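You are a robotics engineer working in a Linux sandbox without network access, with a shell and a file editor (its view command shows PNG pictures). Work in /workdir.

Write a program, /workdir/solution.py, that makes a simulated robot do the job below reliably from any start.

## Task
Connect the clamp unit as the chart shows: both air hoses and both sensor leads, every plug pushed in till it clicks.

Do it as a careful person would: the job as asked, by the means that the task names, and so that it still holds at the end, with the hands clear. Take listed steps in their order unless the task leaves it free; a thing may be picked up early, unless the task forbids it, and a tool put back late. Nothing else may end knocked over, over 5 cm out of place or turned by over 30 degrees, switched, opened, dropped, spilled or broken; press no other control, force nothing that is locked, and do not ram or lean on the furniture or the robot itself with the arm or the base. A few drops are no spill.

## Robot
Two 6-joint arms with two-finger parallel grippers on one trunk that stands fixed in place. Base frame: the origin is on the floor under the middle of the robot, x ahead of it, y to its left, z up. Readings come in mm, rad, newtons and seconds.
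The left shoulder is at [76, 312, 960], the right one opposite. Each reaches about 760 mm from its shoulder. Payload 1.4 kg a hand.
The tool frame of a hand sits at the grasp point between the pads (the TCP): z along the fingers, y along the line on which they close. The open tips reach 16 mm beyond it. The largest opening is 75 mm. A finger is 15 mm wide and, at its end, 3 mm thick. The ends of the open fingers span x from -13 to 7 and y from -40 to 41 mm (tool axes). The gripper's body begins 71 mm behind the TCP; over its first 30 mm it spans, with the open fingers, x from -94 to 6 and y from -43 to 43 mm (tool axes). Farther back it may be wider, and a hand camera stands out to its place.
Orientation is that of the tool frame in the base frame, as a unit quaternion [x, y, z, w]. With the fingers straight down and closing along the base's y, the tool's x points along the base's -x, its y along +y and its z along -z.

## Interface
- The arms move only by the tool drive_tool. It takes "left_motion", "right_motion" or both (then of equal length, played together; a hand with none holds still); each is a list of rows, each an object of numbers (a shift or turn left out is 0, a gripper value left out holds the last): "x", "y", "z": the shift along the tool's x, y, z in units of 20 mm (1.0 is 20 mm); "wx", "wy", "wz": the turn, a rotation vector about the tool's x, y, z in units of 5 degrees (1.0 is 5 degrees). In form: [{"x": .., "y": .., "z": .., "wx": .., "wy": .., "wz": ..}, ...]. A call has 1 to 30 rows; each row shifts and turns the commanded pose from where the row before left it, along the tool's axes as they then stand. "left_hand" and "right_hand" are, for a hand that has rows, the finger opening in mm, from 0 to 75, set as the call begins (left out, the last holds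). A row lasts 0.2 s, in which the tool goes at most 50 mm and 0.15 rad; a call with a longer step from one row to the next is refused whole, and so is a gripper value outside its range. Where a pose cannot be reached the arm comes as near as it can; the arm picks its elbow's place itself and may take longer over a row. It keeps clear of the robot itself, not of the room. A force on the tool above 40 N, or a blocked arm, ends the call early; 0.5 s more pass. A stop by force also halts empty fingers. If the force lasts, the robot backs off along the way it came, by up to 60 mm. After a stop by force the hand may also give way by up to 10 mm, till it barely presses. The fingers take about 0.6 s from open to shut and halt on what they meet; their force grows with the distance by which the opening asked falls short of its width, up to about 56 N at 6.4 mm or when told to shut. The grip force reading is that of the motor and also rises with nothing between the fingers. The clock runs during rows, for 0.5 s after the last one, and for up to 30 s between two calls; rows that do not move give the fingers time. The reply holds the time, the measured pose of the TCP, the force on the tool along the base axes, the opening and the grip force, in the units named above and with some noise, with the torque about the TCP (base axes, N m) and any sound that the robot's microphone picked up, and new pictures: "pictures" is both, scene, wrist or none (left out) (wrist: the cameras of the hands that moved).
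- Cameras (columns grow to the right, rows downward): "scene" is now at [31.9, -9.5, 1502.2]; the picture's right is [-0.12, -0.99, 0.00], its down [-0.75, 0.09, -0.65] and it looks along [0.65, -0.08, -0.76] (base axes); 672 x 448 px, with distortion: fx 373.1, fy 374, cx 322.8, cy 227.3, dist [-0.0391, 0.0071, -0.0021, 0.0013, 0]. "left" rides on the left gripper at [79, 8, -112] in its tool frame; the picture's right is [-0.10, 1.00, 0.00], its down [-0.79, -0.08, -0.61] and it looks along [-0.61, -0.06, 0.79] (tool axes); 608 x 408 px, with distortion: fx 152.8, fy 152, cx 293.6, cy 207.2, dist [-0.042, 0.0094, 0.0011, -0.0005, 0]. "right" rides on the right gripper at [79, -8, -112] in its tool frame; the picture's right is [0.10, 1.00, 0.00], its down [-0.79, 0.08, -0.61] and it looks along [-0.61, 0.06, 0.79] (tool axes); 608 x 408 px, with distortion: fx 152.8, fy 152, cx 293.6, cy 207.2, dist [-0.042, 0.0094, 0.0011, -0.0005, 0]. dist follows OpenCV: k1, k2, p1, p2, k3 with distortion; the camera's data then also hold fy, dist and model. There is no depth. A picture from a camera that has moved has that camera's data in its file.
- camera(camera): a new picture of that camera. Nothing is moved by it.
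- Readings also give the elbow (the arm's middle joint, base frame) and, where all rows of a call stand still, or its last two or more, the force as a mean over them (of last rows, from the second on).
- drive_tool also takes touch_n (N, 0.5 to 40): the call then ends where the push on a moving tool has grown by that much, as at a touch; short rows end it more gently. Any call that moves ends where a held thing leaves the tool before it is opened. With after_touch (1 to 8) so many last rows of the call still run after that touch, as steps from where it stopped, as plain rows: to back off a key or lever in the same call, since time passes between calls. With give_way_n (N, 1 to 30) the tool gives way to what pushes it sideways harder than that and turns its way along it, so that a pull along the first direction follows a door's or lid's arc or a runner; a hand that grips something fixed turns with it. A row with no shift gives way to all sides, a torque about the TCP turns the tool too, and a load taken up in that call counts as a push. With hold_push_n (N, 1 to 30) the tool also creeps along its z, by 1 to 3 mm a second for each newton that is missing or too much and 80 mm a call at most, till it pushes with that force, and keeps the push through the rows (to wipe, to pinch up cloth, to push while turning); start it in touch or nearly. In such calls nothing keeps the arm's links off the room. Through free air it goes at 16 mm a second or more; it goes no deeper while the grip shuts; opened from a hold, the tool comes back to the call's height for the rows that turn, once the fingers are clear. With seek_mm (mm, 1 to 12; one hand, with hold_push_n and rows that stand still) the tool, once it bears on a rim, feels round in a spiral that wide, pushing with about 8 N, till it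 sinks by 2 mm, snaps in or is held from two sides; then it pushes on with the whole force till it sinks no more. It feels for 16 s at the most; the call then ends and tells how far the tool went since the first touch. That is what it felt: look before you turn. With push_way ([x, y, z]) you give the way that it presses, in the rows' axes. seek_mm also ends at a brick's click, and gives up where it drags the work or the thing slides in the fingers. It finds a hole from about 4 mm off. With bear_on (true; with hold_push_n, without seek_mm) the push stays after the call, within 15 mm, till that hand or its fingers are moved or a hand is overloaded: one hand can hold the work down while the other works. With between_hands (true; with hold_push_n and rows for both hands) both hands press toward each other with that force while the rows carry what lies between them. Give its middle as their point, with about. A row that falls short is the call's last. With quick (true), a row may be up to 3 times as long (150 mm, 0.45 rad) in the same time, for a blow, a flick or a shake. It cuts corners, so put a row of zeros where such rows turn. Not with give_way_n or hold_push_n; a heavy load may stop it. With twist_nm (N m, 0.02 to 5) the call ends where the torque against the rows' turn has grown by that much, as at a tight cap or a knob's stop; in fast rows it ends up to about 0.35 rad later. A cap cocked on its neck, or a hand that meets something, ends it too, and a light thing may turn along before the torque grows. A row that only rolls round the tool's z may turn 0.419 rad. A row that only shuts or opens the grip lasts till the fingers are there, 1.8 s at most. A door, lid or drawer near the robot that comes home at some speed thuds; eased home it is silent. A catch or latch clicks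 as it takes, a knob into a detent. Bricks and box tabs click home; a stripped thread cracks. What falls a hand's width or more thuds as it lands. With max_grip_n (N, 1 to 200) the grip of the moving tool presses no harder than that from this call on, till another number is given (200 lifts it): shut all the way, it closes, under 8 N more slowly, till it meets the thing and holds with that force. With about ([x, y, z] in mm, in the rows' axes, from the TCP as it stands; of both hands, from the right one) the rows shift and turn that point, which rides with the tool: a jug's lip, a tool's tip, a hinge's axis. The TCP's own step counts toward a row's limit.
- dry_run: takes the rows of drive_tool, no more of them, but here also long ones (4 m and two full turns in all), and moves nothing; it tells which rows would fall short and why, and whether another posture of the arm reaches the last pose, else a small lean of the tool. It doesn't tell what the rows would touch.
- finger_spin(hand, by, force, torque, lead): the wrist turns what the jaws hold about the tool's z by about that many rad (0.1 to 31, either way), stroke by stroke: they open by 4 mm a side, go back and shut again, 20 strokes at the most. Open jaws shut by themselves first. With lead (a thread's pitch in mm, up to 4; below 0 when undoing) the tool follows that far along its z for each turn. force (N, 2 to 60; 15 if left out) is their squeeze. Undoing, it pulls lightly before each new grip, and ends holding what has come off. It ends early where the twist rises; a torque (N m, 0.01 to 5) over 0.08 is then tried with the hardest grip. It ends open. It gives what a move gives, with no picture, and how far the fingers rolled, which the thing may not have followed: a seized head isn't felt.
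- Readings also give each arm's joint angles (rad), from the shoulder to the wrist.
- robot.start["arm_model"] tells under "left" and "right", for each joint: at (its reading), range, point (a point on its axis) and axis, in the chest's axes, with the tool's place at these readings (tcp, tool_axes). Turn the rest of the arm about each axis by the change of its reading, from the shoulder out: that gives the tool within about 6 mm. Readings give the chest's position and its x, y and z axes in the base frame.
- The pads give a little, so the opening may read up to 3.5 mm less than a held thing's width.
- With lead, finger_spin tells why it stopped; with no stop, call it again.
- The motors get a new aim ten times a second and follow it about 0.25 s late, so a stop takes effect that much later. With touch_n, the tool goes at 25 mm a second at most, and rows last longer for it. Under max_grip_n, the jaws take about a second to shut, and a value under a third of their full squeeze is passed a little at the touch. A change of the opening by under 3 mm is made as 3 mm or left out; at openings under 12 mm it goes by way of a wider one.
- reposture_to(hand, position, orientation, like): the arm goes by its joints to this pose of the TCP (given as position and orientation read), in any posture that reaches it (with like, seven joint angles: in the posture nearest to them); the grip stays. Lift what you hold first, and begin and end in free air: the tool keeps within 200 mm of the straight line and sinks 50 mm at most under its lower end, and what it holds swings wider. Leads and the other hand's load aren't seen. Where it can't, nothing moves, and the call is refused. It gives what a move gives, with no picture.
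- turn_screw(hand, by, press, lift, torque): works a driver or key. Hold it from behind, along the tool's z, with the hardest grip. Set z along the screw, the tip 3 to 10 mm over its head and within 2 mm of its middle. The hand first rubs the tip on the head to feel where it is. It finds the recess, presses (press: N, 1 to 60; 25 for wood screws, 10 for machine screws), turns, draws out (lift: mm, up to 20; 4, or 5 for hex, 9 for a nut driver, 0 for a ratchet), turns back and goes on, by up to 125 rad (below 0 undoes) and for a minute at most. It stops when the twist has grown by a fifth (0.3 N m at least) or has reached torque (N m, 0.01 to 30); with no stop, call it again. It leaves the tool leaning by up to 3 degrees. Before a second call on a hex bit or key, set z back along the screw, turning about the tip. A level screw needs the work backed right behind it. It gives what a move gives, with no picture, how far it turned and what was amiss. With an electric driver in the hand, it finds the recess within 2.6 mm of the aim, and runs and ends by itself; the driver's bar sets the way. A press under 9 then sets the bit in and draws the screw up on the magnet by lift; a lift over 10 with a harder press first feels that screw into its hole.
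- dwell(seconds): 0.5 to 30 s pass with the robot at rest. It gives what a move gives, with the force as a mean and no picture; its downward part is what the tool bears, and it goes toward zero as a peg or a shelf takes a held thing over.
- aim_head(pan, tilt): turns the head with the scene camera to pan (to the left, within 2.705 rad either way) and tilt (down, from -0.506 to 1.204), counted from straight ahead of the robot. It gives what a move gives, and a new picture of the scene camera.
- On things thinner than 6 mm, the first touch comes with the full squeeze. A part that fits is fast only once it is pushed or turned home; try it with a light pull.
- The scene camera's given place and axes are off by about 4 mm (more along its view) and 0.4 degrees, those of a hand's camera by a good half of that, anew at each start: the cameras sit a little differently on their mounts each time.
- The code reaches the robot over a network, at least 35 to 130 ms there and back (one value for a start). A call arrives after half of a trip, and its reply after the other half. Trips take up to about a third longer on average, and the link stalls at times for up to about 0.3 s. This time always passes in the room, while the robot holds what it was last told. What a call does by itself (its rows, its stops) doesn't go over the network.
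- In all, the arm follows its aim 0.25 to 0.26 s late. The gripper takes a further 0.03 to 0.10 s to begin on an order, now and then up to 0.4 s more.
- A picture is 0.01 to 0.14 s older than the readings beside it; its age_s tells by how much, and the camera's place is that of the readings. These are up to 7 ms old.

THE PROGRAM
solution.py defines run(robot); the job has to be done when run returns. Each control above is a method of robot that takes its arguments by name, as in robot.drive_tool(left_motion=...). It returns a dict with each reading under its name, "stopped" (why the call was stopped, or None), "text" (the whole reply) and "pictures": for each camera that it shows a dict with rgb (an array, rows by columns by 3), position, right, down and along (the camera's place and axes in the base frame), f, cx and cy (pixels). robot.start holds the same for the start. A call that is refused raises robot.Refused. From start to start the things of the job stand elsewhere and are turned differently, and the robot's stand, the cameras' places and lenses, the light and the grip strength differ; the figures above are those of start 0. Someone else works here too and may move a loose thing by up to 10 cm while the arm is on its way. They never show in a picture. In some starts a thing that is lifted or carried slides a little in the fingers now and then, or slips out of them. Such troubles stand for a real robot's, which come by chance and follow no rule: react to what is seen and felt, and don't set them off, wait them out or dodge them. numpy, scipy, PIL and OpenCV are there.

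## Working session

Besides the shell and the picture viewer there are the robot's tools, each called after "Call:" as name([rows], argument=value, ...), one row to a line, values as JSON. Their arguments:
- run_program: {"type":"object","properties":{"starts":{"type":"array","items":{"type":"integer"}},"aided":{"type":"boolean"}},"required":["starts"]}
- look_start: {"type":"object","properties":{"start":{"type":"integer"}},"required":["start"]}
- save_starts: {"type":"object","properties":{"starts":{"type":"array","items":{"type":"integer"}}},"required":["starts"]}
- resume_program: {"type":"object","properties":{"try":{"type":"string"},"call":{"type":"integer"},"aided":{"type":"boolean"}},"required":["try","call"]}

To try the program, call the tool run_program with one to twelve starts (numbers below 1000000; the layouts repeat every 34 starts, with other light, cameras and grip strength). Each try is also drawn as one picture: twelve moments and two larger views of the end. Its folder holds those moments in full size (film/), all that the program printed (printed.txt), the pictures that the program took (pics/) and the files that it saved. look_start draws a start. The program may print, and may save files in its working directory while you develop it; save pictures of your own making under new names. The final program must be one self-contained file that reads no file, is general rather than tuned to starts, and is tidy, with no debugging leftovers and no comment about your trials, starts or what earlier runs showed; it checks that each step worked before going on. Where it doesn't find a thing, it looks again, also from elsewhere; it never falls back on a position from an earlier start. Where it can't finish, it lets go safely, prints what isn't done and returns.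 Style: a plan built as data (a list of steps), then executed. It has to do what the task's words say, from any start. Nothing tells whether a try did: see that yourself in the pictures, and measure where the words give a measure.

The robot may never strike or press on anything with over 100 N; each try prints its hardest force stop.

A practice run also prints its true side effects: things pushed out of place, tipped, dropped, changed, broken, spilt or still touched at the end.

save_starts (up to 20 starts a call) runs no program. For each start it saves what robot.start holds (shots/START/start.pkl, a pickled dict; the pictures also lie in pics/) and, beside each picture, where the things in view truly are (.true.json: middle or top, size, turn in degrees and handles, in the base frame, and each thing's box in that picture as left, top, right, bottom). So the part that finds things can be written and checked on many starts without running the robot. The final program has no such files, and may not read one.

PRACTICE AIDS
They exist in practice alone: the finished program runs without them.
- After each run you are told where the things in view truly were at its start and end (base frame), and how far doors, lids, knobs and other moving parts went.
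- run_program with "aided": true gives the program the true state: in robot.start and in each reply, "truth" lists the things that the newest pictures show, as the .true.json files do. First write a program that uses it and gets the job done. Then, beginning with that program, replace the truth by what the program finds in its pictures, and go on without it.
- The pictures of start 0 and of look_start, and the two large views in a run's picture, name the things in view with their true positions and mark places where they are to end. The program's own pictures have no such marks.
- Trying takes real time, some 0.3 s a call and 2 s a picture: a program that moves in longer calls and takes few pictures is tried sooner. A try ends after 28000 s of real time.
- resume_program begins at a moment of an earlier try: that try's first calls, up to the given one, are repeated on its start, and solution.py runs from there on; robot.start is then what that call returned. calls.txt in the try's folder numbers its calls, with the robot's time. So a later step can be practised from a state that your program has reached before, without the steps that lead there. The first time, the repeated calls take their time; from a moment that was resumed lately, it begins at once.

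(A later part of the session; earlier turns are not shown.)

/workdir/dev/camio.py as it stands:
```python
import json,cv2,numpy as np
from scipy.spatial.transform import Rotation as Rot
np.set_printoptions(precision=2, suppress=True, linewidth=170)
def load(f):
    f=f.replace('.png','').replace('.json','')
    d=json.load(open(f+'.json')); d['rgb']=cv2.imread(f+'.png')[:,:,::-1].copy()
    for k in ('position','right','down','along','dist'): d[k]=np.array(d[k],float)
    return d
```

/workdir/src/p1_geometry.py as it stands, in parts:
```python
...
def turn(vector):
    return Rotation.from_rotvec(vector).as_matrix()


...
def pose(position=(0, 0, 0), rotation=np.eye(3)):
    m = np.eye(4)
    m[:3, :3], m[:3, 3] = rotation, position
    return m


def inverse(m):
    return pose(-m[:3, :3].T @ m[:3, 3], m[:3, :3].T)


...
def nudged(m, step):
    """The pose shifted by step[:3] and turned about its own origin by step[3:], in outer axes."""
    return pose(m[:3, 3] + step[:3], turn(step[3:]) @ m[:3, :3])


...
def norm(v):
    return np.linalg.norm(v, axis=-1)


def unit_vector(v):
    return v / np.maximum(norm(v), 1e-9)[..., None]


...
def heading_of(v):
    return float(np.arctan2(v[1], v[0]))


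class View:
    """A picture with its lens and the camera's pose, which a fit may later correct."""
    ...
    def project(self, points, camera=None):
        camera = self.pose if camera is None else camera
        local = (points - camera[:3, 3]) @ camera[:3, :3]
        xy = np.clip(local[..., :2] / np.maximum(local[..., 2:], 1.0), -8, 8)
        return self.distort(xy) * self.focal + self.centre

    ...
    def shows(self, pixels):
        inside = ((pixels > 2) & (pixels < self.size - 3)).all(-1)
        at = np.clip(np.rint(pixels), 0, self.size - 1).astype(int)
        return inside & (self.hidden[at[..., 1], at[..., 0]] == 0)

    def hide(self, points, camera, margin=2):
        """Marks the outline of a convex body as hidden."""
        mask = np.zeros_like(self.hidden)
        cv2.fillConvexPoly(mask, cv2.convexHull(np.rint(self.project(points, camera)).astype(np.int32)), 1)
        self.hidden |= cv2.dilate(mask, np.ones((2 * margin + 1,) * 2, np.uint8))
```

View /workdir/tmp/a.png

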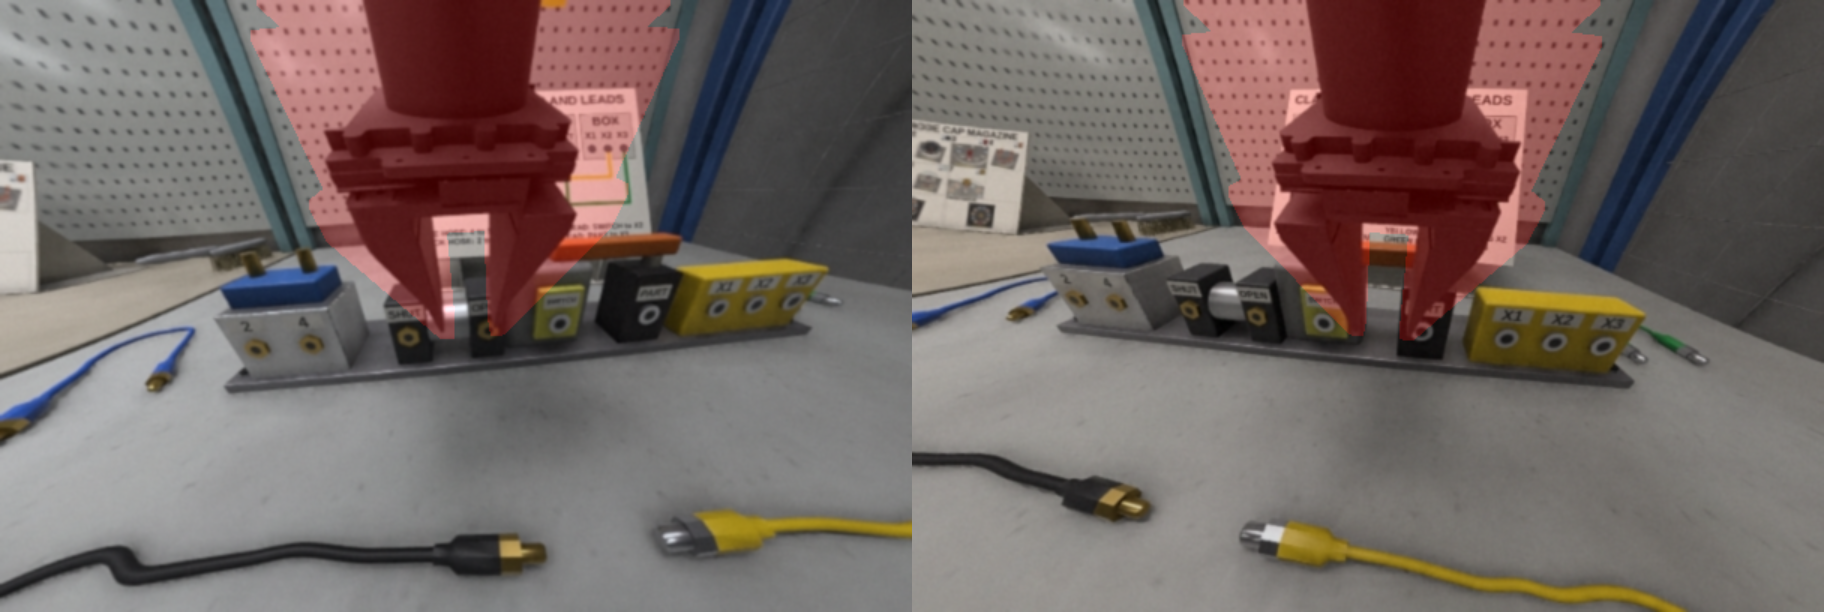

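```bash
cd /workdir; cat > src/p2_unit.py <<'E'


# ---------------------------------------------------------------- the clamp unit
# Its frame: x into the sockets from the plate's front edge, y to the left from the plate's
# middle, z up from the bench. Colours are in per cent of the bench's colour.

LABEL = (68, 66, 60)
PARTS = [  # x, y and z ranges; the colour of the front; the colour of the top
    ((0, 105, -324, 324, 0, 10), (46, 45, 47), (56, 55, 56)),
    ((6, 68, 201, 298, 10, 83), (80, 79, 78), (72, 72, 76)),
    ((14, 58, 208, 291, 83, 105), (22, 33, 53), (46, 71, 113)),
    ((6, 51, 118, 152, 10, 82), (20, 19, 19), (48, 48, 49)),
    ((6, 51, 43, 78, 10, 82), (20, 19, 19), (48, 48, 49)),
    ((14, 62, -40, 43, 12, 95), (36, 36, 34), (79, 77, 78)),
    ((5, 14, -30, 14, 28, 84), (62, 61, 32), (95, 93, 50)),
    ((5, 50, -131, -82, 10, 93), (17, 16, 16), (26, 25, 25)),
    ((22, 45, -132, -4, 104, 121), (56, 29, 14), (123, 72, 45)),
    ((5, 38, -298, -157, 10, 83), (63, 54, 18), (138, 117, 30)),
    ((5.5, 6, 119, 151, 66, 80), LABEL, LABEL),
    ((5.5, 6, 44, 77, 66, 80), LABEL, LABEL),
    ((4.5, 5, -27, 10, 64, 79), LABEL, LABEL),
    ((4.5, 5, -122, -85, 64, 80), LABEL, LABEL),
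    ((4.5, 5, -200, -166, 64, 79), LABEL, LABEL),
    ((4.5, 5, -245, -211, 64, 79), LABEL, LABEL),
    ((4.5, 5, -289, -255, 64, 79), LABEL, LABEL),
]
AIR_PORT = (4.2, (24, 24, 24), (66, 53, 30))  # the hole's radius and colour, the ring's colour
SENSOR_PORT = (5.5, (24, 24, 24), (75, 75, 73))
SOCKETS = {
    "2": ((1, 276, 49), AIR_PORT),
    "4": ((1, 225, 49), AIR_PORT),
    "SHUT": ((1, 135.5, 49), AIR_PORT),
    "OPEN": ((1, 60, 49), AIR_PORT),
    "SWITCH": ((1, -9, 49), SENSOR_PORT),
    "PART": ((1, -103.5, 49), SENSOR_PORT),
    "X1": ((1, -183.5, 49), SENSOR_PORT),
    "X2": ((1, -228, 49), SENSOR_PORT),
    "X3": ((1, -272.5, 49), SENSOR_PORT),
}
BOXES = np.array([part[0] for part in PARTS], float)
FACE_COLOURS = np.array([[front, np.multiply(front, 0.85), top] for _, front, top in PARTS]
                        + [[(95, 95, 95)] * 3]) / 100


def box_edges():
    """Points along the edges of the unit's parts, with the edges' directions."""
    points, tangents = [], []
    for box in BOXES.reshape(-1, 3, 2):
        for axis in range(3):
            length = box[axis, 1] - box[axis, 0]
            if length < 8:
                continue
            count = max(1, int((length - 6) / (6 if length < 200 else 10)))
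            a, b = [k for k in range(3) if k != axis]
            for i in range(1 if box[0, 1] - box[0, 0] < 1 else 2):
                for j in range(2):
                    p = np.zeros((count, 3))
                    p[:, axis] = box[axis, 0] + 3 + (np.arange(count) + 0.5) / count * (length - 6)
                    p[:, a], p[:, b] = box[a, i], box[b, j]
                    points.append(p)
                    tangents.append(np.tile(np.eye(3)[axis], (count, 1)))
    return np.vstack(points), np.vstack(tangents)


def hole_edges():
    """Points round the sockets' holes, their tangents, and the colours within and without."""
    angles = np.arange(12) * np.pi / 6
    outward = np.c_[0 * angles, np.cos(angles), np.sin(angles)]
    points = np.vstack([centre + port[0] * outward for centre, port in SOCKETS.values()])
    colours = np.repeat([port[1:] for _, port in SOCKETS.values()], len(angles), axis=0) / 100
    return points, np.tile(np.cross(outward, EX), (len(SOCKETS), 1)), colours


BOX_EDGES, HOLE_EDGES = box_edges(), hole_edges()


def cast(origin, rays):
    """For each ray: the part that it meets (-1 for none), the face's axis and the ray's multiple."""
    rays = np.where(np.abs(rays) < 1e-9, 1e-9, rays)[:, None]
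    low, high = (BOXES[:, 0::2] - origin) / rays, (BOXES[:, 1::2] - origin) / rays
    entries = np.minimum(low, high)
    near = entries.max(2)
    near = np.where((near < np.maximum(low, high).min(2)) & (near > 0), near, np.inf)
    part, row = near.argmin(1), np.arange(len(rays))
    return np.where(np.isfinite(near[row, part]), part, -1), entries[row, part].argmax(1), near[row, part]


def in_sight(origin, points):
    return cast(origin, points - origin)[2] > 1 - 1.5 / norm(points - origin)


def unit_edges(view, camera):
    """The edges that the camera should see: points, normals in the picture, colours on both sides."""
    points = np.vstack([BOX_EDGES[0], HOLE_EDGES[0]])
    tangents = np.vstack([BOX_EDGES[1], HOLE_EDGES[1]])
    pixels = view.project(points, camera)
    along = view.project(points + tangents, camera) - pixels
    normals = unit_vector(along)[:, ::-1] * [1, -1]
    sides = []
    for side in (-1.5, 1.5):
        part, axis, _ = cast(camera[:3, 3], view.rays(pixels + side * normals, camera))
        sides.append(FACE_COLOURS[part, axis])
    sides = np.stack(sides, 1)
    holes = np.arange(len(points)) >= len(BOX_EDGES[0])
    sides[holes] = HOLE_EDGES[2]
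    keep = (view.shows(pixels) & in_sight(camera[:3, 3], points) & (norm(along) > 0.12)
            & ((points - camera[:3, 3]) @ camera[:3, 2] > 40) & (norm(sides[:, 1] - sides[:, 0]) > 0.25))
    return points[keep], normals[keep], sides[keep], holes[keep]


def edge_scores(view, pixels, normals, sides, reach):
    """How much each place along each normal looks like the edge that is expected there."""
    offsets = np.arange(-reach - 1.5, reach + 1.75, 0.5)
    line = pixels[:, None] + offsets[:, None] * normals[:, None]
    beside = (normals[:, ::-1] * [0.7, -0.7])[:, None]
    seen = (view.colours(line + beside) + view.colours(line - beside)) / 2
    step = sides[:, 1] - sides[:, 0]
    contrast = norm(step)[:, None]
    tone = np.einsum("nsc,nc->ns", seen, step) / contrast ** 2
    slope = tone[:, 5:-1] - tone[:, 1:-5]
    misfit = (norm(seen[:, :-6] - sides[:, :1]) + norm(seen[:, 6:] - sides[:, 1:])) / (contrast + 0.3)
    score = np.clip(slope, 0, 0.7) / 0.7 * np.exp(-0.5 * (misfit / 0.8) ** 2)
    return offsets[3:-3], score * view.shows(line[:, 3:-3]), slope


def edge_peaks(offsets, score, slope):
    """The best edge along each normal, to a fraction of a pixel, and its score."""
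    middle = slope[:, 1:-1]
    peaks = (middle >= slope[:, :-2]) & (middle >= slope[:, 2:])
    ranked = peaks * score[:, 1:-1] * np.exp(-0.5 * (offsets[1:-1] / offsets[-1]) ** 2)
    row, best = np.arange(len(score)), ranked.argmax(1) + 1
    a, b, c = slope[row, best - 1], slope[row, best], slope[row, best + 1]
    shift = np.clip(0.5 * (a - c) / np.minimum(a - 2 * b + c, -1e-6), -0.5, 0.5)
    return offsets[best] + 0.5 * shift, score[row, best] * peaks[row, best - 1]


def balance(view, camera):
    """Scales the picture's colours so that the bench in front of the unit is white 1."""
    grid = np.stack(np.meshgrid(np.arange(-130, -20, 10), np.arange(-400, 401, 15), 0), -1).reshape(-1, 3)
    pixels = view.project(grid, camera)
    seen = view.shows(pixels) & ((grid - camera[:3, 3]) @ camera[:3, 2] > 40)
    colours = view.colours(pixels[seen]) if seen.sum() > 20 else view.rgb[:len(view.rgb) // 3].reshape(-1, 3)
    light = colours.sum(1)
    view.rgb /= np.median(colours[light >= np.percentile(light, 35)], 0)


def best_shift(view, camera, reach):
    """The camera turned so that the unit's edges, shifted as a whole, fall on those in the picture."""
    points, normals, sides, _ = unit_edges(view, camera)
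    if len(points) < 30:
        return camera
    pixels = view.project(points, camera)
    offsets, score, _ = edge_scores(view, pixels, normals, sides, 1.5 * reach)
    score = cv2.dilate(score.astype(np.float32), np.ones((1, 5), np.uint8))
    arms = points - camera[:3, 3]
    rates = np.stack([((view.project(points - np.cross(axis, arms) * 0.01, camera) - pixels) * normals).sum(1) * 100
                      for axis in camera[:3, :3].T], 1)
    across = np.arange(-reach, reach + 0.1, 1.5) / view.focal[0]
    turns = np.stack(np.meshgrid(across, across, across[::2]), -1).reshape(-1, 3)
    index = np.clip(np.rint((turns @ rates.T - offsets[0]) * 2).astype(int), 0, len(offsets) - 1)
    total = score[np.arange(len(points)), index].sum(1)
    return nudged(camera, np.r_[0, 0, 0, camera[:3, :3] @ turns[total.argmax()]])


def fit_camera(view, guess, doubt, reach):
    """Finds the camera's pose in the unit's frame from the unit's edges.

    doubt is the covariance of the guess. Gives the pose, its covariance and the share of the
    expected edges that were found.
    """
    camera = best_shift(view, guess, reach) if reach > 4 else guess
    prior = np.linalg.inv(doubt)
    probes = np.diag([0.1, 0.1, 0.1, 0.001, 0.001, 0.001])
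    for span, slack in ((5, 2.0), (4, 1.2), (3, 0.8), (2.5, 0.5), (2.5, 0.4)):
        points, normals, sides, holes = unit_edges(view, camera)
        if len(points) < 30:
            return guess, doubt, 0.0
        pixels = view.project(points, camera)
        found, score = edge_peaks(*edge_scores(view, pixels, normals, sides, span))
        rates = np.stack([((view.project(points, nudged(camera, p)) - pixels) * normals).sum(1) / p.sum()
                          for p in probes], 1)
        step = np.zeros(6)
        for _ in range(6):
            miss = found - rates @ step
            weight = (score > 0.15) * score * (1 + 2 * holes) / (1 + (miss / slack) ** 2) ** 2
            information = rates.T @ (rates * weight[:, None]) + prior
            step = np.linalg.solve(information, rates.T @ (weight * found) + prior @ gap(camera, guess))
        camera = nudged(camera, step)
    return camera, np.linalg.inv(information), float(np.mean((score > 0.15) & (np.abs(miss) < 0.8)))


def spread(mm, degrees):
    return np.diag([mm ** 2] * 3 + [(degrees * DEG) ** 2] * 3)


def rough_unit(view):
    """The unit's pose in the base frame from the colours of its parts in a head picture."""
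    rgb = view.rgb / np.median(view.rgb.reshape(-1, 3), 0)
    tint = rgb / (rgb.sum(2, keepdims=True) + 0.15)
    tint -= tint.mean(2, keepdims=True)
    points, tints = [], []
    for (x0, x1, y0, y1, _, z1), _, top in PARTS:
        if np.ptp(top) > 60:
            grid = np.stack(np.meshgrid(np.linspace(x0 + 5, x1 - 5, 3), np.linspace(y0 + 5, y1 - 5, 7), z1), -1)
            points.append(grid.reshape(-1, 3))
            tints += [unit_vector(np.subtract(top, np.mean(top)))] * len(points[-1])
    points = np.vstack(points)
    places = np.stack(np.meshgrid(np.arange(300, 760, 8), np.arange(-320, 320, 8), BENCH_Z), -1).reshape(-1, 3)
    best = (-1.0, None)
    for yaw in np.arange(-30, 30.1, 2) * DEG:
        pixels = view.project(places[:, None] + points @ turn(yaw * EZ).T)
        at = np.clip(np.rint(pixels), 0, view.size - 1).astype(int)
        match = np.einsum("pnc,nc->pn", tint[at[..., 1], at[..., 0]], tints).clip(-0.15, 0.15).mean(1)
        if match.max() > best[0]:
            best = (match.max(), pose(places[match.argmax()], turn(yaw * EZ)))
    return best[1]


def find_unit(view):
    """The unit's pose in the base frame, or None. The view's pose goes into the unit's frame."""
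    unit = rough_unit(view)
    camera = inverse(unit) @ view.given
    balance(view, camera)
    camera, _, share = fit_camera(view, camera, spread(30, 2), 6)
    if share < 0.4:
        return None
    centre = view.given @ inverse(camera)
    yaw = heading_of(centre[:3, 0])
    eye = view.given[:3, 3]
    place = eye + (centre[:3, 3] - eye) * (BENCH_Z - eye[2]) / (centre[2, 3] - eye[2])
    unit = pose(place, turn(yaw * EZ))
    view.pose = fit_camera(view, inverse(unit) @ view.given, spread(5, 0.5), 3)[0]
    return unit
E
cat > dev/t_track.py <<'E'
import sys,glob,pickle,time; sys.path.insert(0,'dev')
for f in ('p1_geometry','p2_unit'): exec(open(f'src/{f}.py').read())
from camio import load
def hide_hand(v,tool,w):
    c=inverse(tool)@v.given
    for s in (1,-1):
        v.hide(np.array([[x,s*y,z] for x,y,z in [(-6,w/2,16),(5,w/2,16),(5,w/2+3,16),(-6,w/2+3,16),(4,w/2,-55),(4,w/2+30,-58),(-60,w/2,-55),(-60,w/2+30,-62),(4,w/2+30,-75)]]),c,3)
    v.hide(np.array([[x,y,z] for x in (0,-90) for y in (-42,42) for z in (-62,-200)]),c,3)
def handpics(run):
    log=pickle.load(open(run+'/log.pkl','rb')); out=[]
    for h in ('left','right'):
        L=[l[2] for l in log if l[0]=='drive_tool' and h+'_motion' in l[1] and l[1].get('pictures') in ('wrist','both')]
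        F=sorted(glob.glob(run+f'/pics/*_{h}.png'))[1:]
        out+=[(h,f,r) for f,r in zip(F,L)]
    return out
if __name__=='__main__':
  DB=[]
  for run in ['runs/004_start5']+[f'runs/005_start{s}' for s in (4,11,26,33)]:
    f=sorted(glob.glob(run+'/pics/*_scene.png'))[1]
    v=View(load(f)); t=time.time(); U=find_unit(v); print(run,U[:3,3],heading_of(U[:3,0])/DEG,'t %.1f'%(time.time()-t),gap(inverse(U)@v.given,v.pose)*[1,1,1,57,57,57])
    DB.append((run,'scene',f,None,U,v.pose,1))
    for h,f,r in handpics(run):
        v=View(load(f)); tool=pose(r[h+'_position'],Rotation.from_quat(r[h+'_orientation']).as_matrix()); hide_hand(v,tool,r[h+'_width'])
        g=inverse(U)@v.given; t=time.time(); balance(v,g); M,C,sh=fit_camera(v,g,spread(12,4),18)
        DB.append((run,h,f,r,U,M,sh))
        if '-v' in sys.argv and run[-1] in '46': print(f[-13:-4],'%.2f'%sh,gap(g,M)*[1,1,1,57,57,57],np.sqrt(np.diag(C))*[1,1,1,57,57,57],'t %.2f'%(time.time()-t))
    print(np.array([d[6] for d in DB if d[0]==run]))
  pickle.dump(DB,open('tmp/db.pkl','wb'))
E
python3 dev/t_track.py -v
```

```text
runs/004_start5 [463.76 -74.91 740.  ] 0.897323401491714 t 4.8 [ 2.03  0.63  0.44 -0.16  0.13  0.18]
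[1.   0.52 0.43 0.4  0.4  0.37 0.4  0.51 0.39 0.   0.   0.42 0.58 0.52 0.44 0.37 0.4  0.37 0.47 0.36 0.  ]
runs/005_start4 [467.37 -22.84 740.  ] 0.38792866772937284 t 3.2 [ 3.66  0.18 -5.3  -0.17  0.02  0.27]
/004_left 0.43 [-10.11   3.94   3.17  -0.13  -2.27   1.7 ] [1.4  0.59 2.65 0.1  0.65 0.1 ] t 0.86
/005_left 0.53 [-1.08  8.06 -1.52 -0.84 -1.81  0.85] [1.45 0.69 1.82 0.1  0.45 0.12] t 0.79
/006_left 0.47 [ 1.8  11.99  0.54 -0.71 -1.53  0.44] [1.74 0.92 2.71 0.12 0.61 0.17] t 0.84
/008_left 0.53 [ 0.62  0.78  3.75 -0.23 -1.01  1.92] [1.84 1.   2.8  0.13 0.56 0.13] t 0.67
/009_left 0.43 [-0.98  2.79  2.17 -0.31 -1.21  1.96] [1.55 0.87 2.87 0.1  0.63 0.13] t 0.57
/010_left 0.49 [-0.89  9.33 -0.8  -0.88 -1.56  0.76] [1.49 1.26 3.55 0.11 0.74 0.19] t 0.41
/011_left 0.48 [ 3.85  1.24  5.03 -0.22 -0.17  1.72] [1.48 0.89 1.86 0.11 0.51 0.11] t 0.42
/013_left 0.43 [ 1.07  3.94  1.36 -0.63 -1.3   1.39] [1.3  1.32 1.5  0.18 0.41 0.19] t 0.60
/014_left 0.52 [-1.57  8.09 -2.87 -0.62 -2.12  1.18] [1.07 0.78 1.89 0.09 0.48 0.11] t 0.84
/015_left 0.49 [-0.16 14.6  -1.57 -1.2  -1.14  0.16] [1.32 1.24 3.58 0.08 0.79 0.16] t 0.78
/017_left 0.46 [-0.12 10.74  3.46 -1.08 -0.39  0.51] [1.47 1.07 3.86 0.08 0.85 0.14] t 0.48
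/018_left 0.45 [ 0.34  6.01  1.26 -0.89 -0.66  0.62] [1.74 1.56 1.65 0.23 0.53 0.25] t 0.75
/019_left 0.58 [-0.38  6.84 -5.57 -0.63 -1.9   1.42] [1.54 1.2  2.11 0.1  0.51 0.14] t 0.75
024_right 0.49 [ 8.55  5.4  -4.4  -0.37  1.64  1.65] [1.89 0.68 2.57 0.1  0.63 0.13] t 0.86
025_right 0.46 [ 6.32 -6.26 -0.86 -0.73  2.18  1.39] [3.02 0.86 2.32 0.15 0.69 0.19] t 0.80
026_right 0.48 [ 5.95  6.69 -4.57 -1.06  1.49  1.06] [1.28 0.89 2.63 0.09 0.6  0.17] t 0.75
028_right 0.63 [11.06  5.01  0.03 -1.37  1.98  1.18] [2.45 1.13 2.43 0.17 0.57 0.19] t 0.65
029_right 0.42 [ 0.16  4.45 -7.33 -1.64  0.16  1.48] [1.69 0.96 3.45 0.09 0.83 0.14] t 0.83
030_right 0.38 [ 3.12  3.9  -1.76 -2.2   1.53  1.54] [1.3  0.84 2.5  0.09 0.7  0.12] t 0.60
031_right 0.41 [ 9.42  1.43  1.84 -2.39  2.58  1.23] [1.34 1.13 2.05 0.14 0.59 0.16] t 0.36
033_right 0.50 [ 7.55  1.76 -1.63 -2.65  2.    1.01] [1.35 1.08 1.5  0.12 0.43 0.15] t 0.49
034_right 0.51 [ 9.13 -1.1  -1.3  -2.73  2.48  1.38] [1.43 1.35 1.93 0.11 0.5  0.18] t 0.50
035_right 0.37 [ 2.75 -1.77  7.89 -3.06  3.56  0.66] [1.44 0.73 2.55 0.08 0.73 0.12] t 0.47
036_right 0.37 [  5.75 -13.53  -9.2   -3.68   0.42   1.43] [1.36 1.58 3.88 0.09 0.87 0.21] t 0.52
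038_right 0.41 [-4.12 -5.87 -4.23 -2.06  0.55  2.62] [1.9  1.57 1.79 0.23 0.51 0.2 ] t 0.63
039_right 0.36 [ 0.6  -4.67 -9.29 -3.2  -0.78  1.28] [1.35 0.85 2.78 0.08 0.75 0.11] t 0.65
046_right 0.46 [10.59  5.27 -0.02 -2.25  1.97  0.63] [1.04 0.68 1.22 0.3  0.33 0.16] t 0.29
047_right 0.45 [10.25  4.66 -0.86 -2.31  1.8   1.54] [1.17 0.64 1.19 0.3  0.41 0.15] t 0.30
[1.   0.43 0.53 0.47 0.53 0.43 0.49 0.48 0.43 0.52 0.49 0.46 0.45 0.58 0.49 0.46 0.48 0.63 0.42 0.38 0.41 0.5  0.51 0.37 0.37 0.41 0.36 0.46 0.45]
runs/005_start11 [468.19  73.02 740.  ] 0.6486121718252666 t 3.5 [ 2.78  0.53 -2.21 -0.07  0.05  0.08]
[1.   0.42 0.5  0.58 0.59 0.57 0.61 0.55 0.47 0.48 0.38 0.43 0.53 0.33 0.5  0.55 0.54 0.55 0.48 0.49 0.56 0.54 0.44 0.52 0.55 0.46 0.42 0.58 0.48]
runs/005_start26 [ 512.66 -126.11  740.  ] 0.11492941384704031 t 3.3 [ 2.22 -0.6  -3.57 -0.07  0.02  0.09]
/005_left 0.47 [-4.55  2.68  0.88  0.82 -0.54 -1.58] [4.46 2.4  5.22 0.2  0.88 0.39] t 0.42
/006_left 0.46 [-2.16  6.   -0.6   0.27 -0.55 -2.52] [3.2  1.39 3.09 0.17 0.69 0.27] t 0.29
/007_left 0.45 [-0.41  5.32  0.5   0.48 -0.04 -1.93] [3.01 1.44 3.72 0.17 0.69 0.23] t 0.38
/009_left 0.54 [-5.59  2.17  1.41  0.73  0.68 -1.79] [1.95 2.68 2.71 0.27 0.58 0.45] t 0.32
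/010_left 0.51 [-1.44  8.15 -0.06  0.68 -0.07 -2.45] [1.96 1.34 3.16 0.15 0.62 0.22] t 0.34
/011_left 0.47 [-1.46  6.44  0.92  1.03  0.18 -1.8 ] [2.86 1.47 4.06 0.16 0.77 0.24] t 0.39
/013_left 0.47 [-0.29  8.   -1.15  0.64 -0.68 -2.06] [3.18 2.43 4.68 0.23 0.83 0.34] t 0.34
/014_left 0.46 [-1.33 -0.22  5.17  1.26  0.97 -1.69] [2.12 1.46 2.82 0.18 0.57 0.19] t 0.32
/015_left 0.53 [-0.44  6.6   3.82  0.85  0.08 -1.68] [2.08 2.15 3.83 0.18 0.7  0.26] t 0.32
/016_left 0.40 [ 0.07  4.29  1.73  1.79  0.85 -1.33] [1.79 1.61 3.41 0.14 0.65 0.2 ] t 0.41
/018_left 0.53 [-1.69  8.08  2.73  0.82  0.02 -2.52] [2.28 2.92 4.08 0.2  0.76 0.34] t 0.31
/019_left 0.54 [ 1.12  8.37 -0.9   0.98 -0.95 -1.44] [1.24 1.14 1.56 0.12 0.4  0.2 ] t 0.27
/020_left 0.46 [ 0.14 16.83 -0.79  1.21 -0.07 -2.94] [1.4  1.8  2.87 0.11 0.59 0.24] t 0.53
025_right 0.49 [ 2.27 13.03 -1.86  2.34  2.   -1.66] [2.45 1.87 4.17 0.15 0.77 0.24] t 0.33
026_right 0.50 [ 4.38  6.92  2.22  2.14  3.42 -0.56] [1.83 0.89 2.9  0.09 0.63 0.12] t 0.41
027_right 0.37 [ -0.61   9.21 -10.75   1.76   0.2   -1.25] [1.77 1.07 4.32 0.09 0.83 0.19] t 0.31
029_right 0.57 [ 1.1   6.82 -5.69  1.8   2.63 -1.52] [2.09 1.47 2.36 0.15 0.58 0.21] t 0.32
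030_right 0.45 [ 5.99  0.39  3.47  1.44  3.95 -0.3 ] [2.14 1.51 4.32 0.12 0.79 0.2 ] t 0.38
031_right 0.34 [ 0.44  3.38 -1.65  0.9   2.61 -1.08] [2.3  1.69 5.11 0.11 0.98 0.22] t 0.29
033_right 0.59 [ 5.41  3.62 -2.19  0.8   3.26 -1.29] [1.6  1.24 2.72 0.1  0.57 0.16] t 0.41
034_right 0.58 [ 5.16  3.07 -2.76  0.32  2.58 -1.75] [1.82 1.67 2.37 0.13 0.53 0.18] t 0.41
035_right 0.61 [ 4.08  3.66 -3.01  0.21  3.13 -1.4 ] [1.65 1.15 2.24 0.1  0.51 0.14] t 0.36
036_right 0.49 [ 3.12  4.28 -1.25 -0.36  3.58 -1.79] [1.67 2.11 3.41 0.12 0.66 0.26] t 0.32
038_right 0.51 [ 2.87  9.81 -1.03 -0.88  3.26 -2.77] [2.01 1.99 3.79 0.11 0.74 0.22] t 0.35
039_right 0.49 [ 3.18  5.02 -4.33 -0.92  3.   -2.06] [2.1  1.85 3.84 0.13 0.72 0.22] t 0.35
040_right 0.53 [ 7.52  4.47 -2.19 -0.88  3.39 -1.99] [1.55 1.37 2.35 0.1  0.51 0.16] t 0.36
047_right 0.38 [ 1.46  3.43 -7.29 -0.08  4.55 -1.74] [1.76 0.92 1.28 0.23 0.36 0.23] t 0.30
048_right 0.34 [-1.25  2.75 -2.97 -0.45  5.31 -0.92] [1.3  0.89 1.14 0.22 0.41 0.25] t 0.30
[1.   0.47 0.46 0.45 0.54 0.51 0.47 0.47 0.46 0.53 0.4  0.53 0.54 0.46 0.49 0.5  0.37 0.57 0.45 0.34 0.59 0.58 0.61 0.49 0.51 0.49 0.53 0.38 0.34]
runs/005_start33 [516.4   74.48 740.  ] 0.03298319860534402 t 3.1 [ 4.09  0.51 -3.97 -0.21  0.01  0.36]
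[1.   0.48 0.54 0.58 0.45 0.6  0.52 0.5  0.49 0.45 0.57 0.47 0.62 0.37 0.5  0.52 0.48 0.61 0.59 0.44 0.56 0.55 0.54 0.49 0.45 0.49 0.48 0.52 0.53]
```

```bash
cd /workdir; cat > dev/refine.py <<'E'
import sys; sys.path.insert(0,'dev')
exec(open('dev/t_track.py').read().split("if __name__")[0])
DB=[list(d) for d in pickle.load(open('tmp/db.pkl','rb')) if d[6]>0.3]
views=[]
for run,h,f,r,U,M,sh in DB:
    v=View(load(f))
    if r: hide_hand(v,pose(r[h+'_position'],Rotation.from_quat(r[h+'_orientation']).as_matrix()),r[h+'_width'])
    balance(v,M); views.append(v)
SN=list(SOCKETS); NB=len(BOXES)*6; NP=NB+len(SN)*3+2
B0=BOXES.copy(); S=np.array([SOCKETS[n][0] for n in SN],float); S0=S.copy(); RAD=np.array([AIR_PORT[0],SENSOR_PORT[0]])
def deps(P,holes):
    D=np.zeros((len(P),3,NP))
    for k,p in enumerate(P):
        if holes[k]:
            j=np.argmin(norm(S-p)); D[k,:,NB+3*j:NB+3*j+3]=np.eye(3); D[k,:,NB+3*len(SN)+(j>=4)]=unit_vector(p-S[j])
        else:
            eq=np.abs(BOXES.reshape(-1,3,2)-p[:,None])<1e-9
            ins=((p>=BOXES[:,0::2]-1e-9)&(p<=BOXES[:,1::2]+1e-9)).all(1)
            b=np.argmax(eq.sum((1,2))*ins)
            for a,e in zip(*np.nonzero(eq[b])): D[k,a,b*6+a*2+e]=1
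    return D
for it in range(7):
    H=np.zeros((NP,NP)); g=np.zeros(NP); back=[]; shares=[]; stat=np.zeros((NB,2))
    span,slack=(4,1.) if it<3 else (2.5,.5)
    for d,v in zip(DB,views):
        M=d[5]; P,N,sides,holes=unit_edges(v,M); px=v.project(P,M)
        found,score=edge_peaks(*edge_scores(v,px,N,sides,span))
        J=np.stack([((v.project(P,nudged(M,p))-px)*N).sum(1)/p.sum() for p in np.diag([.1]*3+[.001]*3)],1)
        JP=np.stack([((v.project(P+e*.1,M)-px)*N).sum(1)/.1 for e in np.eye(3)],1); JM=np.einsum('na,nap->np',JP,deps(P,holes))
        w=(score>.15)*score*(1+2*holes)/(1+(found/slack)**2)**2; shares.append(np.mean((score>.15)&(abs(found)<.8)))
        pr=np.linalg.inv(spread(2,.2) if d[1]=='scene' else spread(20,6))
        A=J.T@(J*w[:,None])+pr; Bm=J.T@(JM*w[:,None]); a=J.T@(w*found)+pr@gap(M,inverse(d[4])@v.given)
        Ai=np.linalg.inv(A); H+=JM.T@(JM*w[:,None])-Bm.T@Ai@Bm; g+=JM.T@(w*found)-Bm.T@Ai@a; back.append((Ai,Bm,a))
    x=np.r_[(BOXES-B0).ravel(),(S-S0).ravel(),0,0]; pw=np.ones(NP)/3**2
    pw[[0,2,3,4]]=1e4
    def tie(i,j,target,wt=1e3):
        e=np.zeros(NP); e[i]=1; e[j]=-1; cur=np.r_[BOXES.ravel(),S.ravel(),RAD]@e
        H[:]+=wt*np.outer(e,e); g[:]+=wt*e*(target-cur)
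    for j in range(1,9): tie(NB+3*j+2,NB+2,0)
    for j in (1,2,3): tie(NB+3*j,NB,0)
    for j in (5,6,7,8): tie(NB+3*j,NB+12,0)
    for lab,b in zip(range(10,17),(3,4,6,7,9,9,9)): tie(lab*6+1,b*6,0); tie(lab*6,lab*6+1,-.5)
    dx=np.linalg.solve(H+np.diag(pw),g-pw*x)
    BOXES+=dx[:NB].reshape(-1,6); S+=dx[NB:-2].reshape(-1,3); RAD=RAD+dx[-2:]
    for j,n in enumerate(SN): SOCKETS[n]=(tuple(S[j]),(RAD[int(j>=4)],)+SOCKETS[n][1][1:])
    BOX_EDGES,HOLE_EDGES=box_edges(),hole_edges()
    for d,(Ai,Bm,a) in zip(DB,back): d[5]=nudged(d[5],Ai@(a-Bm@dx))
    print(it,np.mean(shares),np.abs(dx).max(),flush=True)
sd=np.sqrt(np.diag(np.linalg.inv(H+np.diag(pw))))
for b,s in zip(BOXES,sd[:NB].reshape(-1,6)): print(np.round(b,1).tolist(),np.round(s,1))
print(S,RAD)
print([np.round(gap(inverse(d[4])@v.given,d[5])*[1,1,1,57,57,57],1).tolist() for d,v in zip(DB,views) if d[1]=='scene'])
pickle.dump((DB,BOXES,S,RAD),open('tmp/ref.pkl','wb'))
o=[]
for k in (25,45):
    v=views[k]; M=DB[k][5]; P,N,sides,holes=unit_edges(v,M); px=v.project(P,M); found,score=edge_peaks(*edge_scores(v,px,N,sides,2.5))
    im=cv2.resize((np.clip(v.rgb[:,:,::-1]/1.4,0,1)**.7*255).astype(np.uint8),None,fx=4,fy=4,interpolation=cv2.INTER_CUBIC)
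    for p,f,s in zip(px,found,score): cv2.circle(im,tuple(int(q) for q in ((p+.5)*4-.5)*16),24,(0,255,0) if s>.15 and abs(f)<.8 else (0,0,255) if s>.15 else (255,0,0),-1,cv2.LINE_AA,4)
    o.append(im[::-1,::-1][130*4:300*4,60*4:540*4])
cv2.imwrite('tmp/a.png',np.vstack(o))
E
time python3 dev/refine.py
```

```text
0 0.48007879230225536 2.206465038741932
1 0.5727923757364028 1.9439145807264475
2 0.6329666439615257 2.9139745696057653
3 0.6678485669211364 1.4915181248826301
4 0.6866890325523295 0.7207417581236559
5 0.6999038144677426 1.0497415889527741
6 0.7105352586784124 1.0497415889527737
[-0.0, 104.8, -324.0, 324.0, -0.0, 10.8] [0.  0.4 0.  0.  0.  0.2]
[6.8, 71.4, 200.6, 299.3, 10.0, 85.6] [0.2 0.3 0.3 0.2 3.  0.2]
[17.4, 62.0, 209.4, 291.2, 84.9, 105.1] [0.3 0.3 0.3 0.3 0.3 0.1]
[6.7, 52.9, 118.1, 152.0, 11.7, 83.0] [0.2 0.2 0.2 0.2 0.2 0.1]
[6.5, 53.0, 43.0, 77.1, 11.4, 83.3] [0.2 0.4 0.2 0.2 0.2 0.1]
[15.8, 57.4, -42.4, 39.9, 12.1, 98.4] [0.2 0.7 0.2 0.2 0.2 0.1]
[6.1, 14.4, -31.1, 11.8, 30.1, 83.6] [0.2 0.3 0.2 0.2 0.2 0.2]
[6.4, 52.9, -130.7, -83.6, 11.8, 91.6] [0.2 0.2 0.2 0.2 0.2 0.2]
[22.9, 46.5, -132.8, -5.9, 104.9, 120.6] [0.2 0.3 0.4 0.3 0.1 0.1]
[6.0, 41.2, -299.7, -158.9, 11.4, 82.9] [0.2 0.2 0.2 0.2 0.2 0.1]
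[6.2, 6.7, 117.8, 151.9, 64.6, 80.4] [0.2 0.2 0.4 0.5 0.2 0.2]
[6.0, 6.5, 42.4, 77.6, 64.7, 80.5] [0.2 0.2 0.3 0.5 0.2 0.2]
[5.6, 6.1, -30.3, 8.6, 65.1, 80.0] [0.2 0.2 0.4 0.5 0.2 0.2]
[5.9, 6.4, -122.5, -86.9, 64.7, 81.1] [0.2 0.2 0.3 0.3 0.2 0.2]
[5.5, 6.0, -201.6, -167.1, 64.7, 80.7] [0.2 0.2 0.3 0.3 0.2 0.3]
[5.5, 6.0, -246.6, -212.1, 64.7, 80.7] [0.2 0.2 0.4 0.3 0.2 0.3]
[5.5, 6.0, -291.3, -256.9, 64.8, 80.7] [0.2 0.2 0.3 0.3 0.2 0.3]
[[   2.23  268.86   50.32]
 [   2.23  218.78   50.32]
 [   2.23  128.71   50.33]
 [   2.22   53.76   50.33]
 [   2.42   -9.7    50.3 ]
 [   2.45 -104.24   50.33]
 [   2.41 -184.29   50.31]
 [   2.42 -229.22   50.31]
 [   2.41 -274.12   50.31]] [3.21 9.75]
[[-0.2, -0.1, 1.9, -0.2, 0.0, 0.3], [2.0, -0.2, -2.4, -0.2, 0.0, 0.3], [1.1, -0.2, -0.6, -0.1, -0.0, 0.2], [1.3, -0.2, -0.6, 0.0, -0.0, -0.1], [2.5, 0.3, -2.4, -0.3, -0.0, 0.4]]
real	0m58.131s
user	1m29.323s
sys	0m1.064s
```

View /workdir/tmp/a.png

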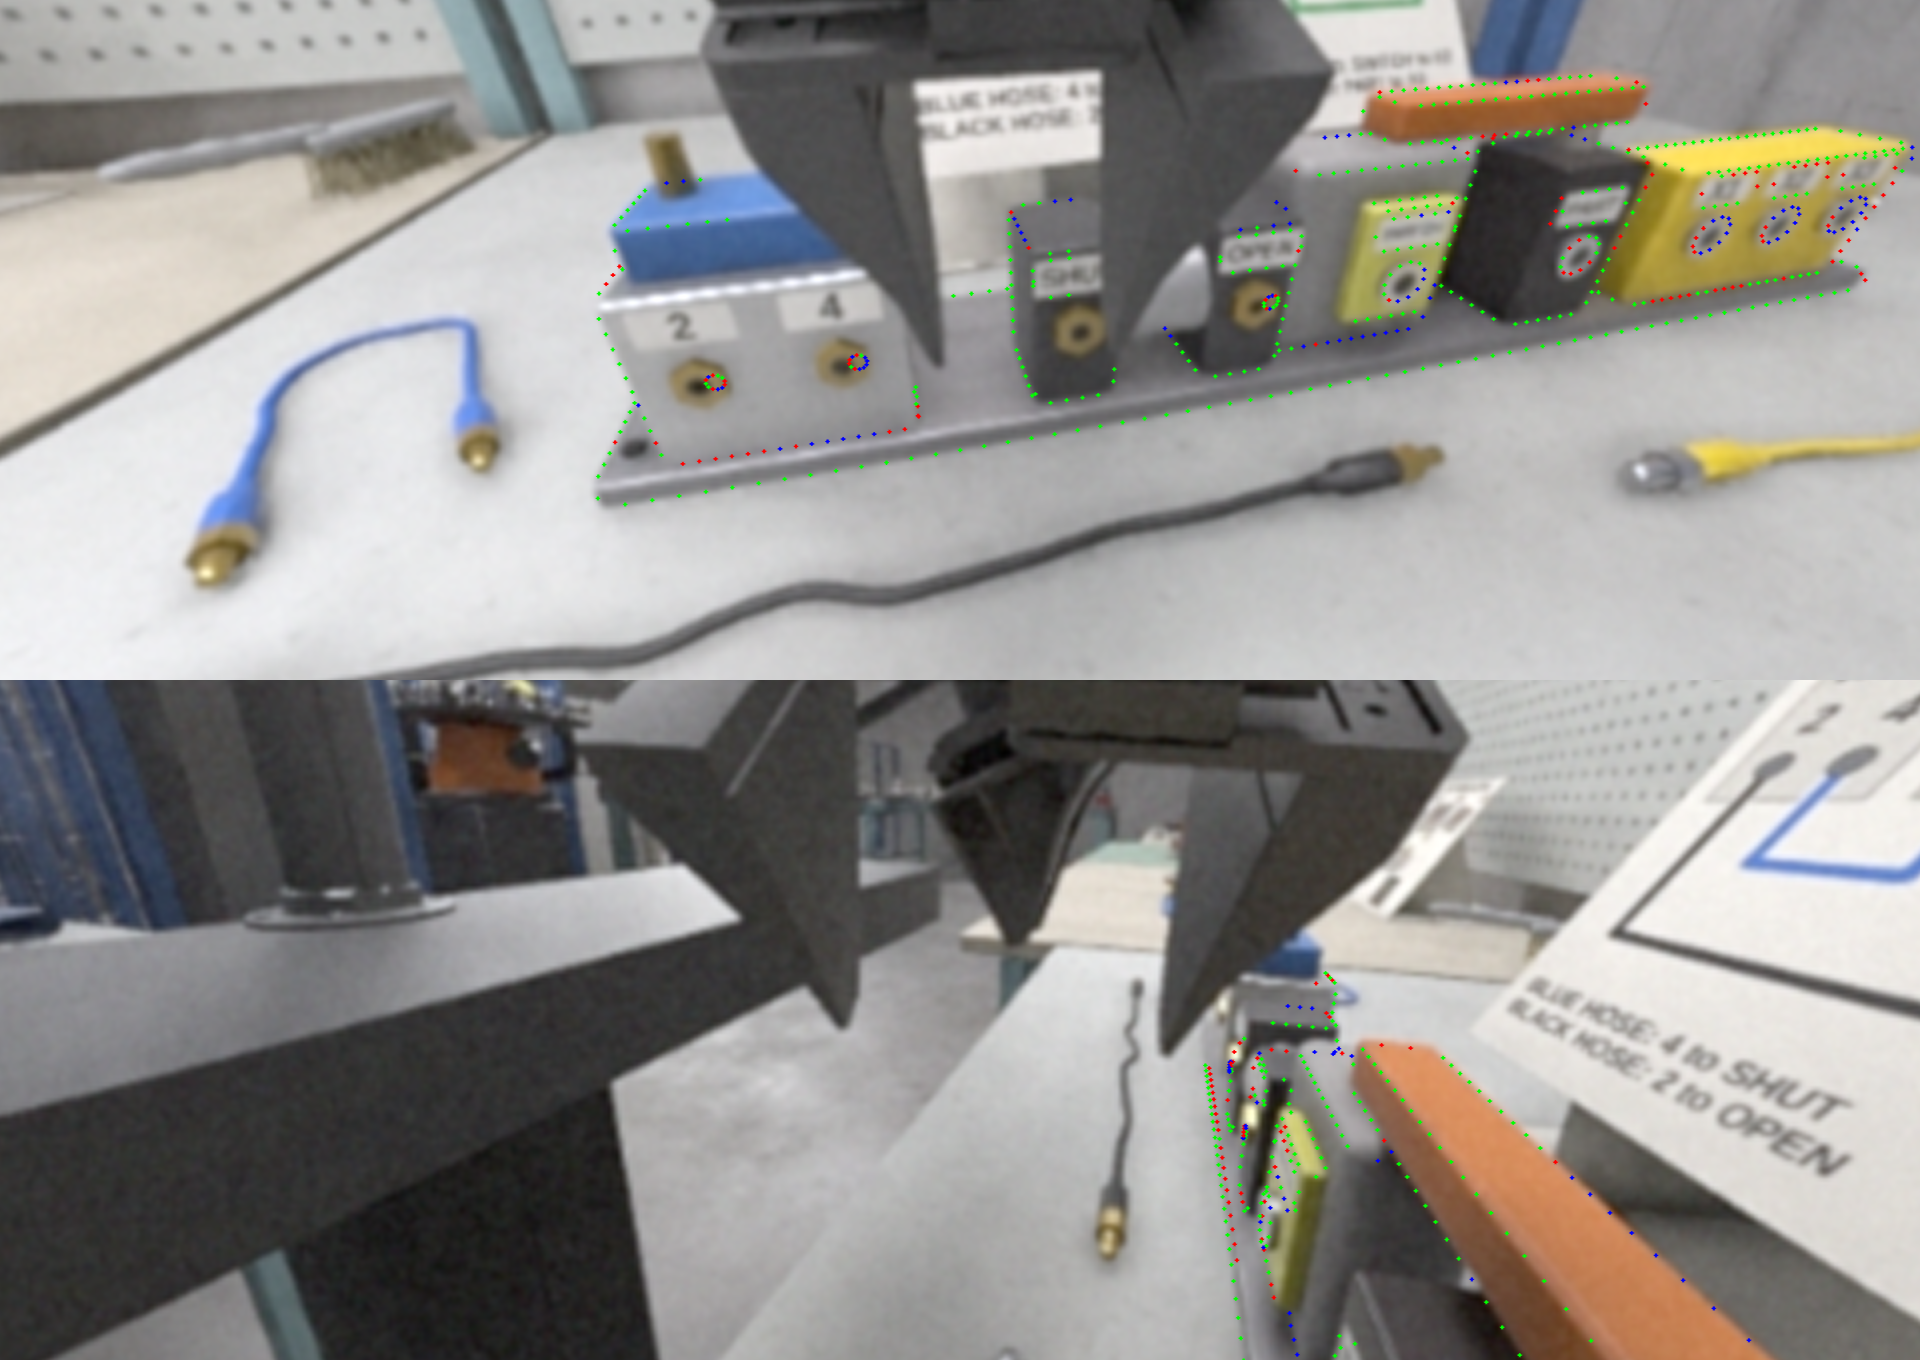

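```bash
cd /workdir; sed -i 's/np.tile(np.cross(outward, EX), (len(SOCKETS), 1))/np.tile(np.cross(EX, outward), (len(SOCKETS), 1))/' src/p2_unit.py
python3 - <<'E'
import re
s=open('src/p2_unit.py').read()
new=[[0,105,-325,325,0,11.5],[6.8,71.5,200.6,299.4,11.5,85],[17,62,209,291,85,105],[6.5,53,118,152,11.5,83],[6.5,53,43,77,11.5,83],[15.8,57.4,-42.4,40,12,98.4],[6,14.4,-31,11.5,30,83.6],[6.4,53,-131,-83.6,11.5,91.6],[23,46.5,-133,-6,105,120.6],[6,41,-300,-159.5,11.5,83],
[6,6.5,118,152,64.6,80.4],[6,6.5,43,77,64.6,80.4],[5.5,6,-29,9,65,80],[5.9,6.4,-122.5,-87.5,64.7,81],[5.5,6,-202,-168,64.7,80.7],[5.5,6,-247,-213,64.7,80.7],[5.5,6,-292,-258,64.7,80.7]]
it=iter(new)
s=re.sub(r'^    \(\((?:-?[\d.]+, ){5}-?[\d.]+\)',lambda m:'    ('+str(tuple(next(it))),s,flags=re.M)
it=iter([275,225,135,60,-10,-105,-185,-230,-275])
s=re.sub(r'\(\(1, -?[\d.]+, 49\)',lambda m:'((2, %d, 50)'%next(it),s)
open('src/p2_unit.py','w').write(s)
s=open('dev/refine.py').read()
s=s.replace("pw[[0,2,3,4]]=1e4","pw[[0,4]]=1e4; pw[[NB+1,NB+25]]=1e4")
open('dev/refine.py','w').write(s)
E
export OMP_NUM_THREADS=1 OPENBLAS_NUM_THREADS=1; python3 dev/t_track.py; python3 dev/refine.py
```

```text
runs/004_start5 [463.16 -74.09 740.  ] 0.5732923752913884 t 4.8 [-0.79  0.69  4.41 -0.07  0.1   0.08]
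[1.   0.75 0.71 0.68 0.69 0.71 0.72 0.8  0.69 0.   0.   0.75 0.69 0.8  0.76 0.68 0.72 0.41 0.83 0.67 0.  ]
runs/005_start4 [467.03 -21.78 740.  ] 0.012599569638670398 t 3.6 [ 4.91  0.98 -3.99 -0.16  0.13  0.12]
[1.   0.73 0.75 0.75 0.78 0.8  0.74 0.79 0.7  0.85 0.77 0.75 0.79 0.78 0.73 0.72 0.73 0.68 0.75 0.74 0.77 0.79 0.79 0.74 0.78 0.81 0.57 0.61 0.58]
runs/005_start11 [467.88  74.06 740.  ] 0.42618510823074396 t 3.7 [ 2.05  0.56 -0.82 -0.08  0.05  0.07]
[1.   0.81 0.79 0.82 0.85 0.8  0.84 0.84 0.76 0.73 0.8  0.89 0.83 0.74 0.8  0.83 0.77 0.75 0.72 0.74 0.82 0.81 0.8  0.83 0.85 0.8  0.8  0.73 0.59]
runs/005_start26 [ 511.21 -125.32  740.  ] 0.2914466161361157 t 3.4 [ 1.26 -0.6  -0.09 -0.02  0.07  0.1 ]
[1.   0.65 0.73 0.72 0.7  0.75 0.75 0.73 0.8  0.74 0.76 0.76 0.66 0.75 0.72 0.77 0.72 0.73 0.74 0.72 0.78 0.78 0.82 0.8  0.82 0.83 0.77 0.65 0.62]
runs/005_start33 [515.8   75.76 740.  ] -0.4140553685416466 t 3.9 [ 4.72  2.47 -4.18 -0.24  0.07  0.13]
[1.   0.77 0.81 0.87 0.73 0.86 0.77 0.79 0.78 0.56 0.82 0.75 0.82 0.78 0.72 0.75 0.81 0.91 0.85 0.71 0.78 0.83 0.78 0.72 0.71 0.82 0.77 0.7  0.71]
0 0.7497022047323725 1.2491181039465271
1 0.783538792885838 1.2400375073580605
2 0.7853233384312873 1.0982608971193681
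3 0.8051841521118774 1.0121133427141678
4 0.7958343965936735 0.6620457696364681
5 0.8019146976890251 0.8007602296050076
6 0.7923326953151271 0.7274505550786601
[-0.0, 105.2, -324.7, 324.7, -0.0, 10.7] [0.  0.4 0.2 0.2 0.  0.2]
[6.6, 71.4, 200.5, 299.4, 13.7, 86.0] [0.2 0.3 0.2 0.2 0.2 0.2]
[17.3, 61.9, 209.3, 291.2, 85.1, 105.5] [0.2 0.3 0.3 0.2 0.2 0.1]
[6.5, 52.8, 117.8, 151.7, 12.0, 83.3] [0.2 0.2 0.2 0.1 0.2 0.1]
[6.4, 53.0, 42.6, 76.6, 11.6, 83.6] [0.2 0.4 0.2 0.2 0.2 0.1]
[15.4, 55.3, -42.5, 39.2, 12.5, 98.8] [0.2 0.7 0.2 0.2 0.2 0.1]
[6.1, 14.7, -31.6, 11.4, 30.2, 83.6] [0.2 0.3 0.2 0.2 0.2 0.2]
[6.5, 53.1, -131.3, -84.2, 11.8, 91.6] [0.2 0.2 0.1 0.1 0.2 0.2]
[22.8, 46.4, -133.4, -6.5, 105.1, 120.8] [0.2 0.3 0.3 0.3 0.1 0.1]
[6.1, 41.6, -300.5, -159.6, 10.7, 82.7] [0.2 0.2 0.2 0.2 0.2 0.1]
[6.0, 6.5, 117.5, 152.2, 64.8, 80.7] [0.2 0.2 0.3 0.5 0.2 0.2]
[5.9, 6.4, 42.0, 77.3, 64.9, 80.8] [0.2 0.2 0.3 0.4 0.2 0.2]
[5.6, 6.1, -30.8, 9.4, 65.2, 80.2] [0.2 0.2 0.4 0.5 0.2 0.2]
[5.9, 6.4, -123.1, -87.5, 64.8, 81.2] [0.2 0.2 0.3 0.3 0.2 0.2]
[5.6, 6.1, -202.4, -167.8, 64.7, 82.7] [0.2 0.2 0.2 0.2 0.2 0.2]
[5.7, 6.2, -247.4, -212.8, 64.7, 82.6] [0.2 0.2 0.3 0.3 0.2 0.2]
[5.7, 6.2, -292.1, -257.7, 64.7, 82.5] [0.2 0.2 0.3 0.3 0.2 0.2]
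[[   1.51  275.     49.64]
 [   1.5   224.96   49.64]
 [   1.52  134.76   49.65]
 [   1.51   59.74   49.65]
 [   1.39  -10.28   49.64]
 [   1.4  -105.21   49.65]
 [   1.38 -185.17   49.64]
 [   1.38 -230.08   49.63]
 [   1.38 -275.     49.63]] [3.93 5.05]
[[-0.8, 0.1, 2.8, -0.0, 0.0, 0.0], [2.2, 0.0, -2.6, -0.1, 0.0, 0.1], [0.8, -0.1, -0.3, -0.0, 0.0, 0.1], [0.4, -0.3, 0.0, -0.0, 0.0, 0.1], [2.7, 0.6, -3.0, -0.1, 0.0, 0.1]]
```

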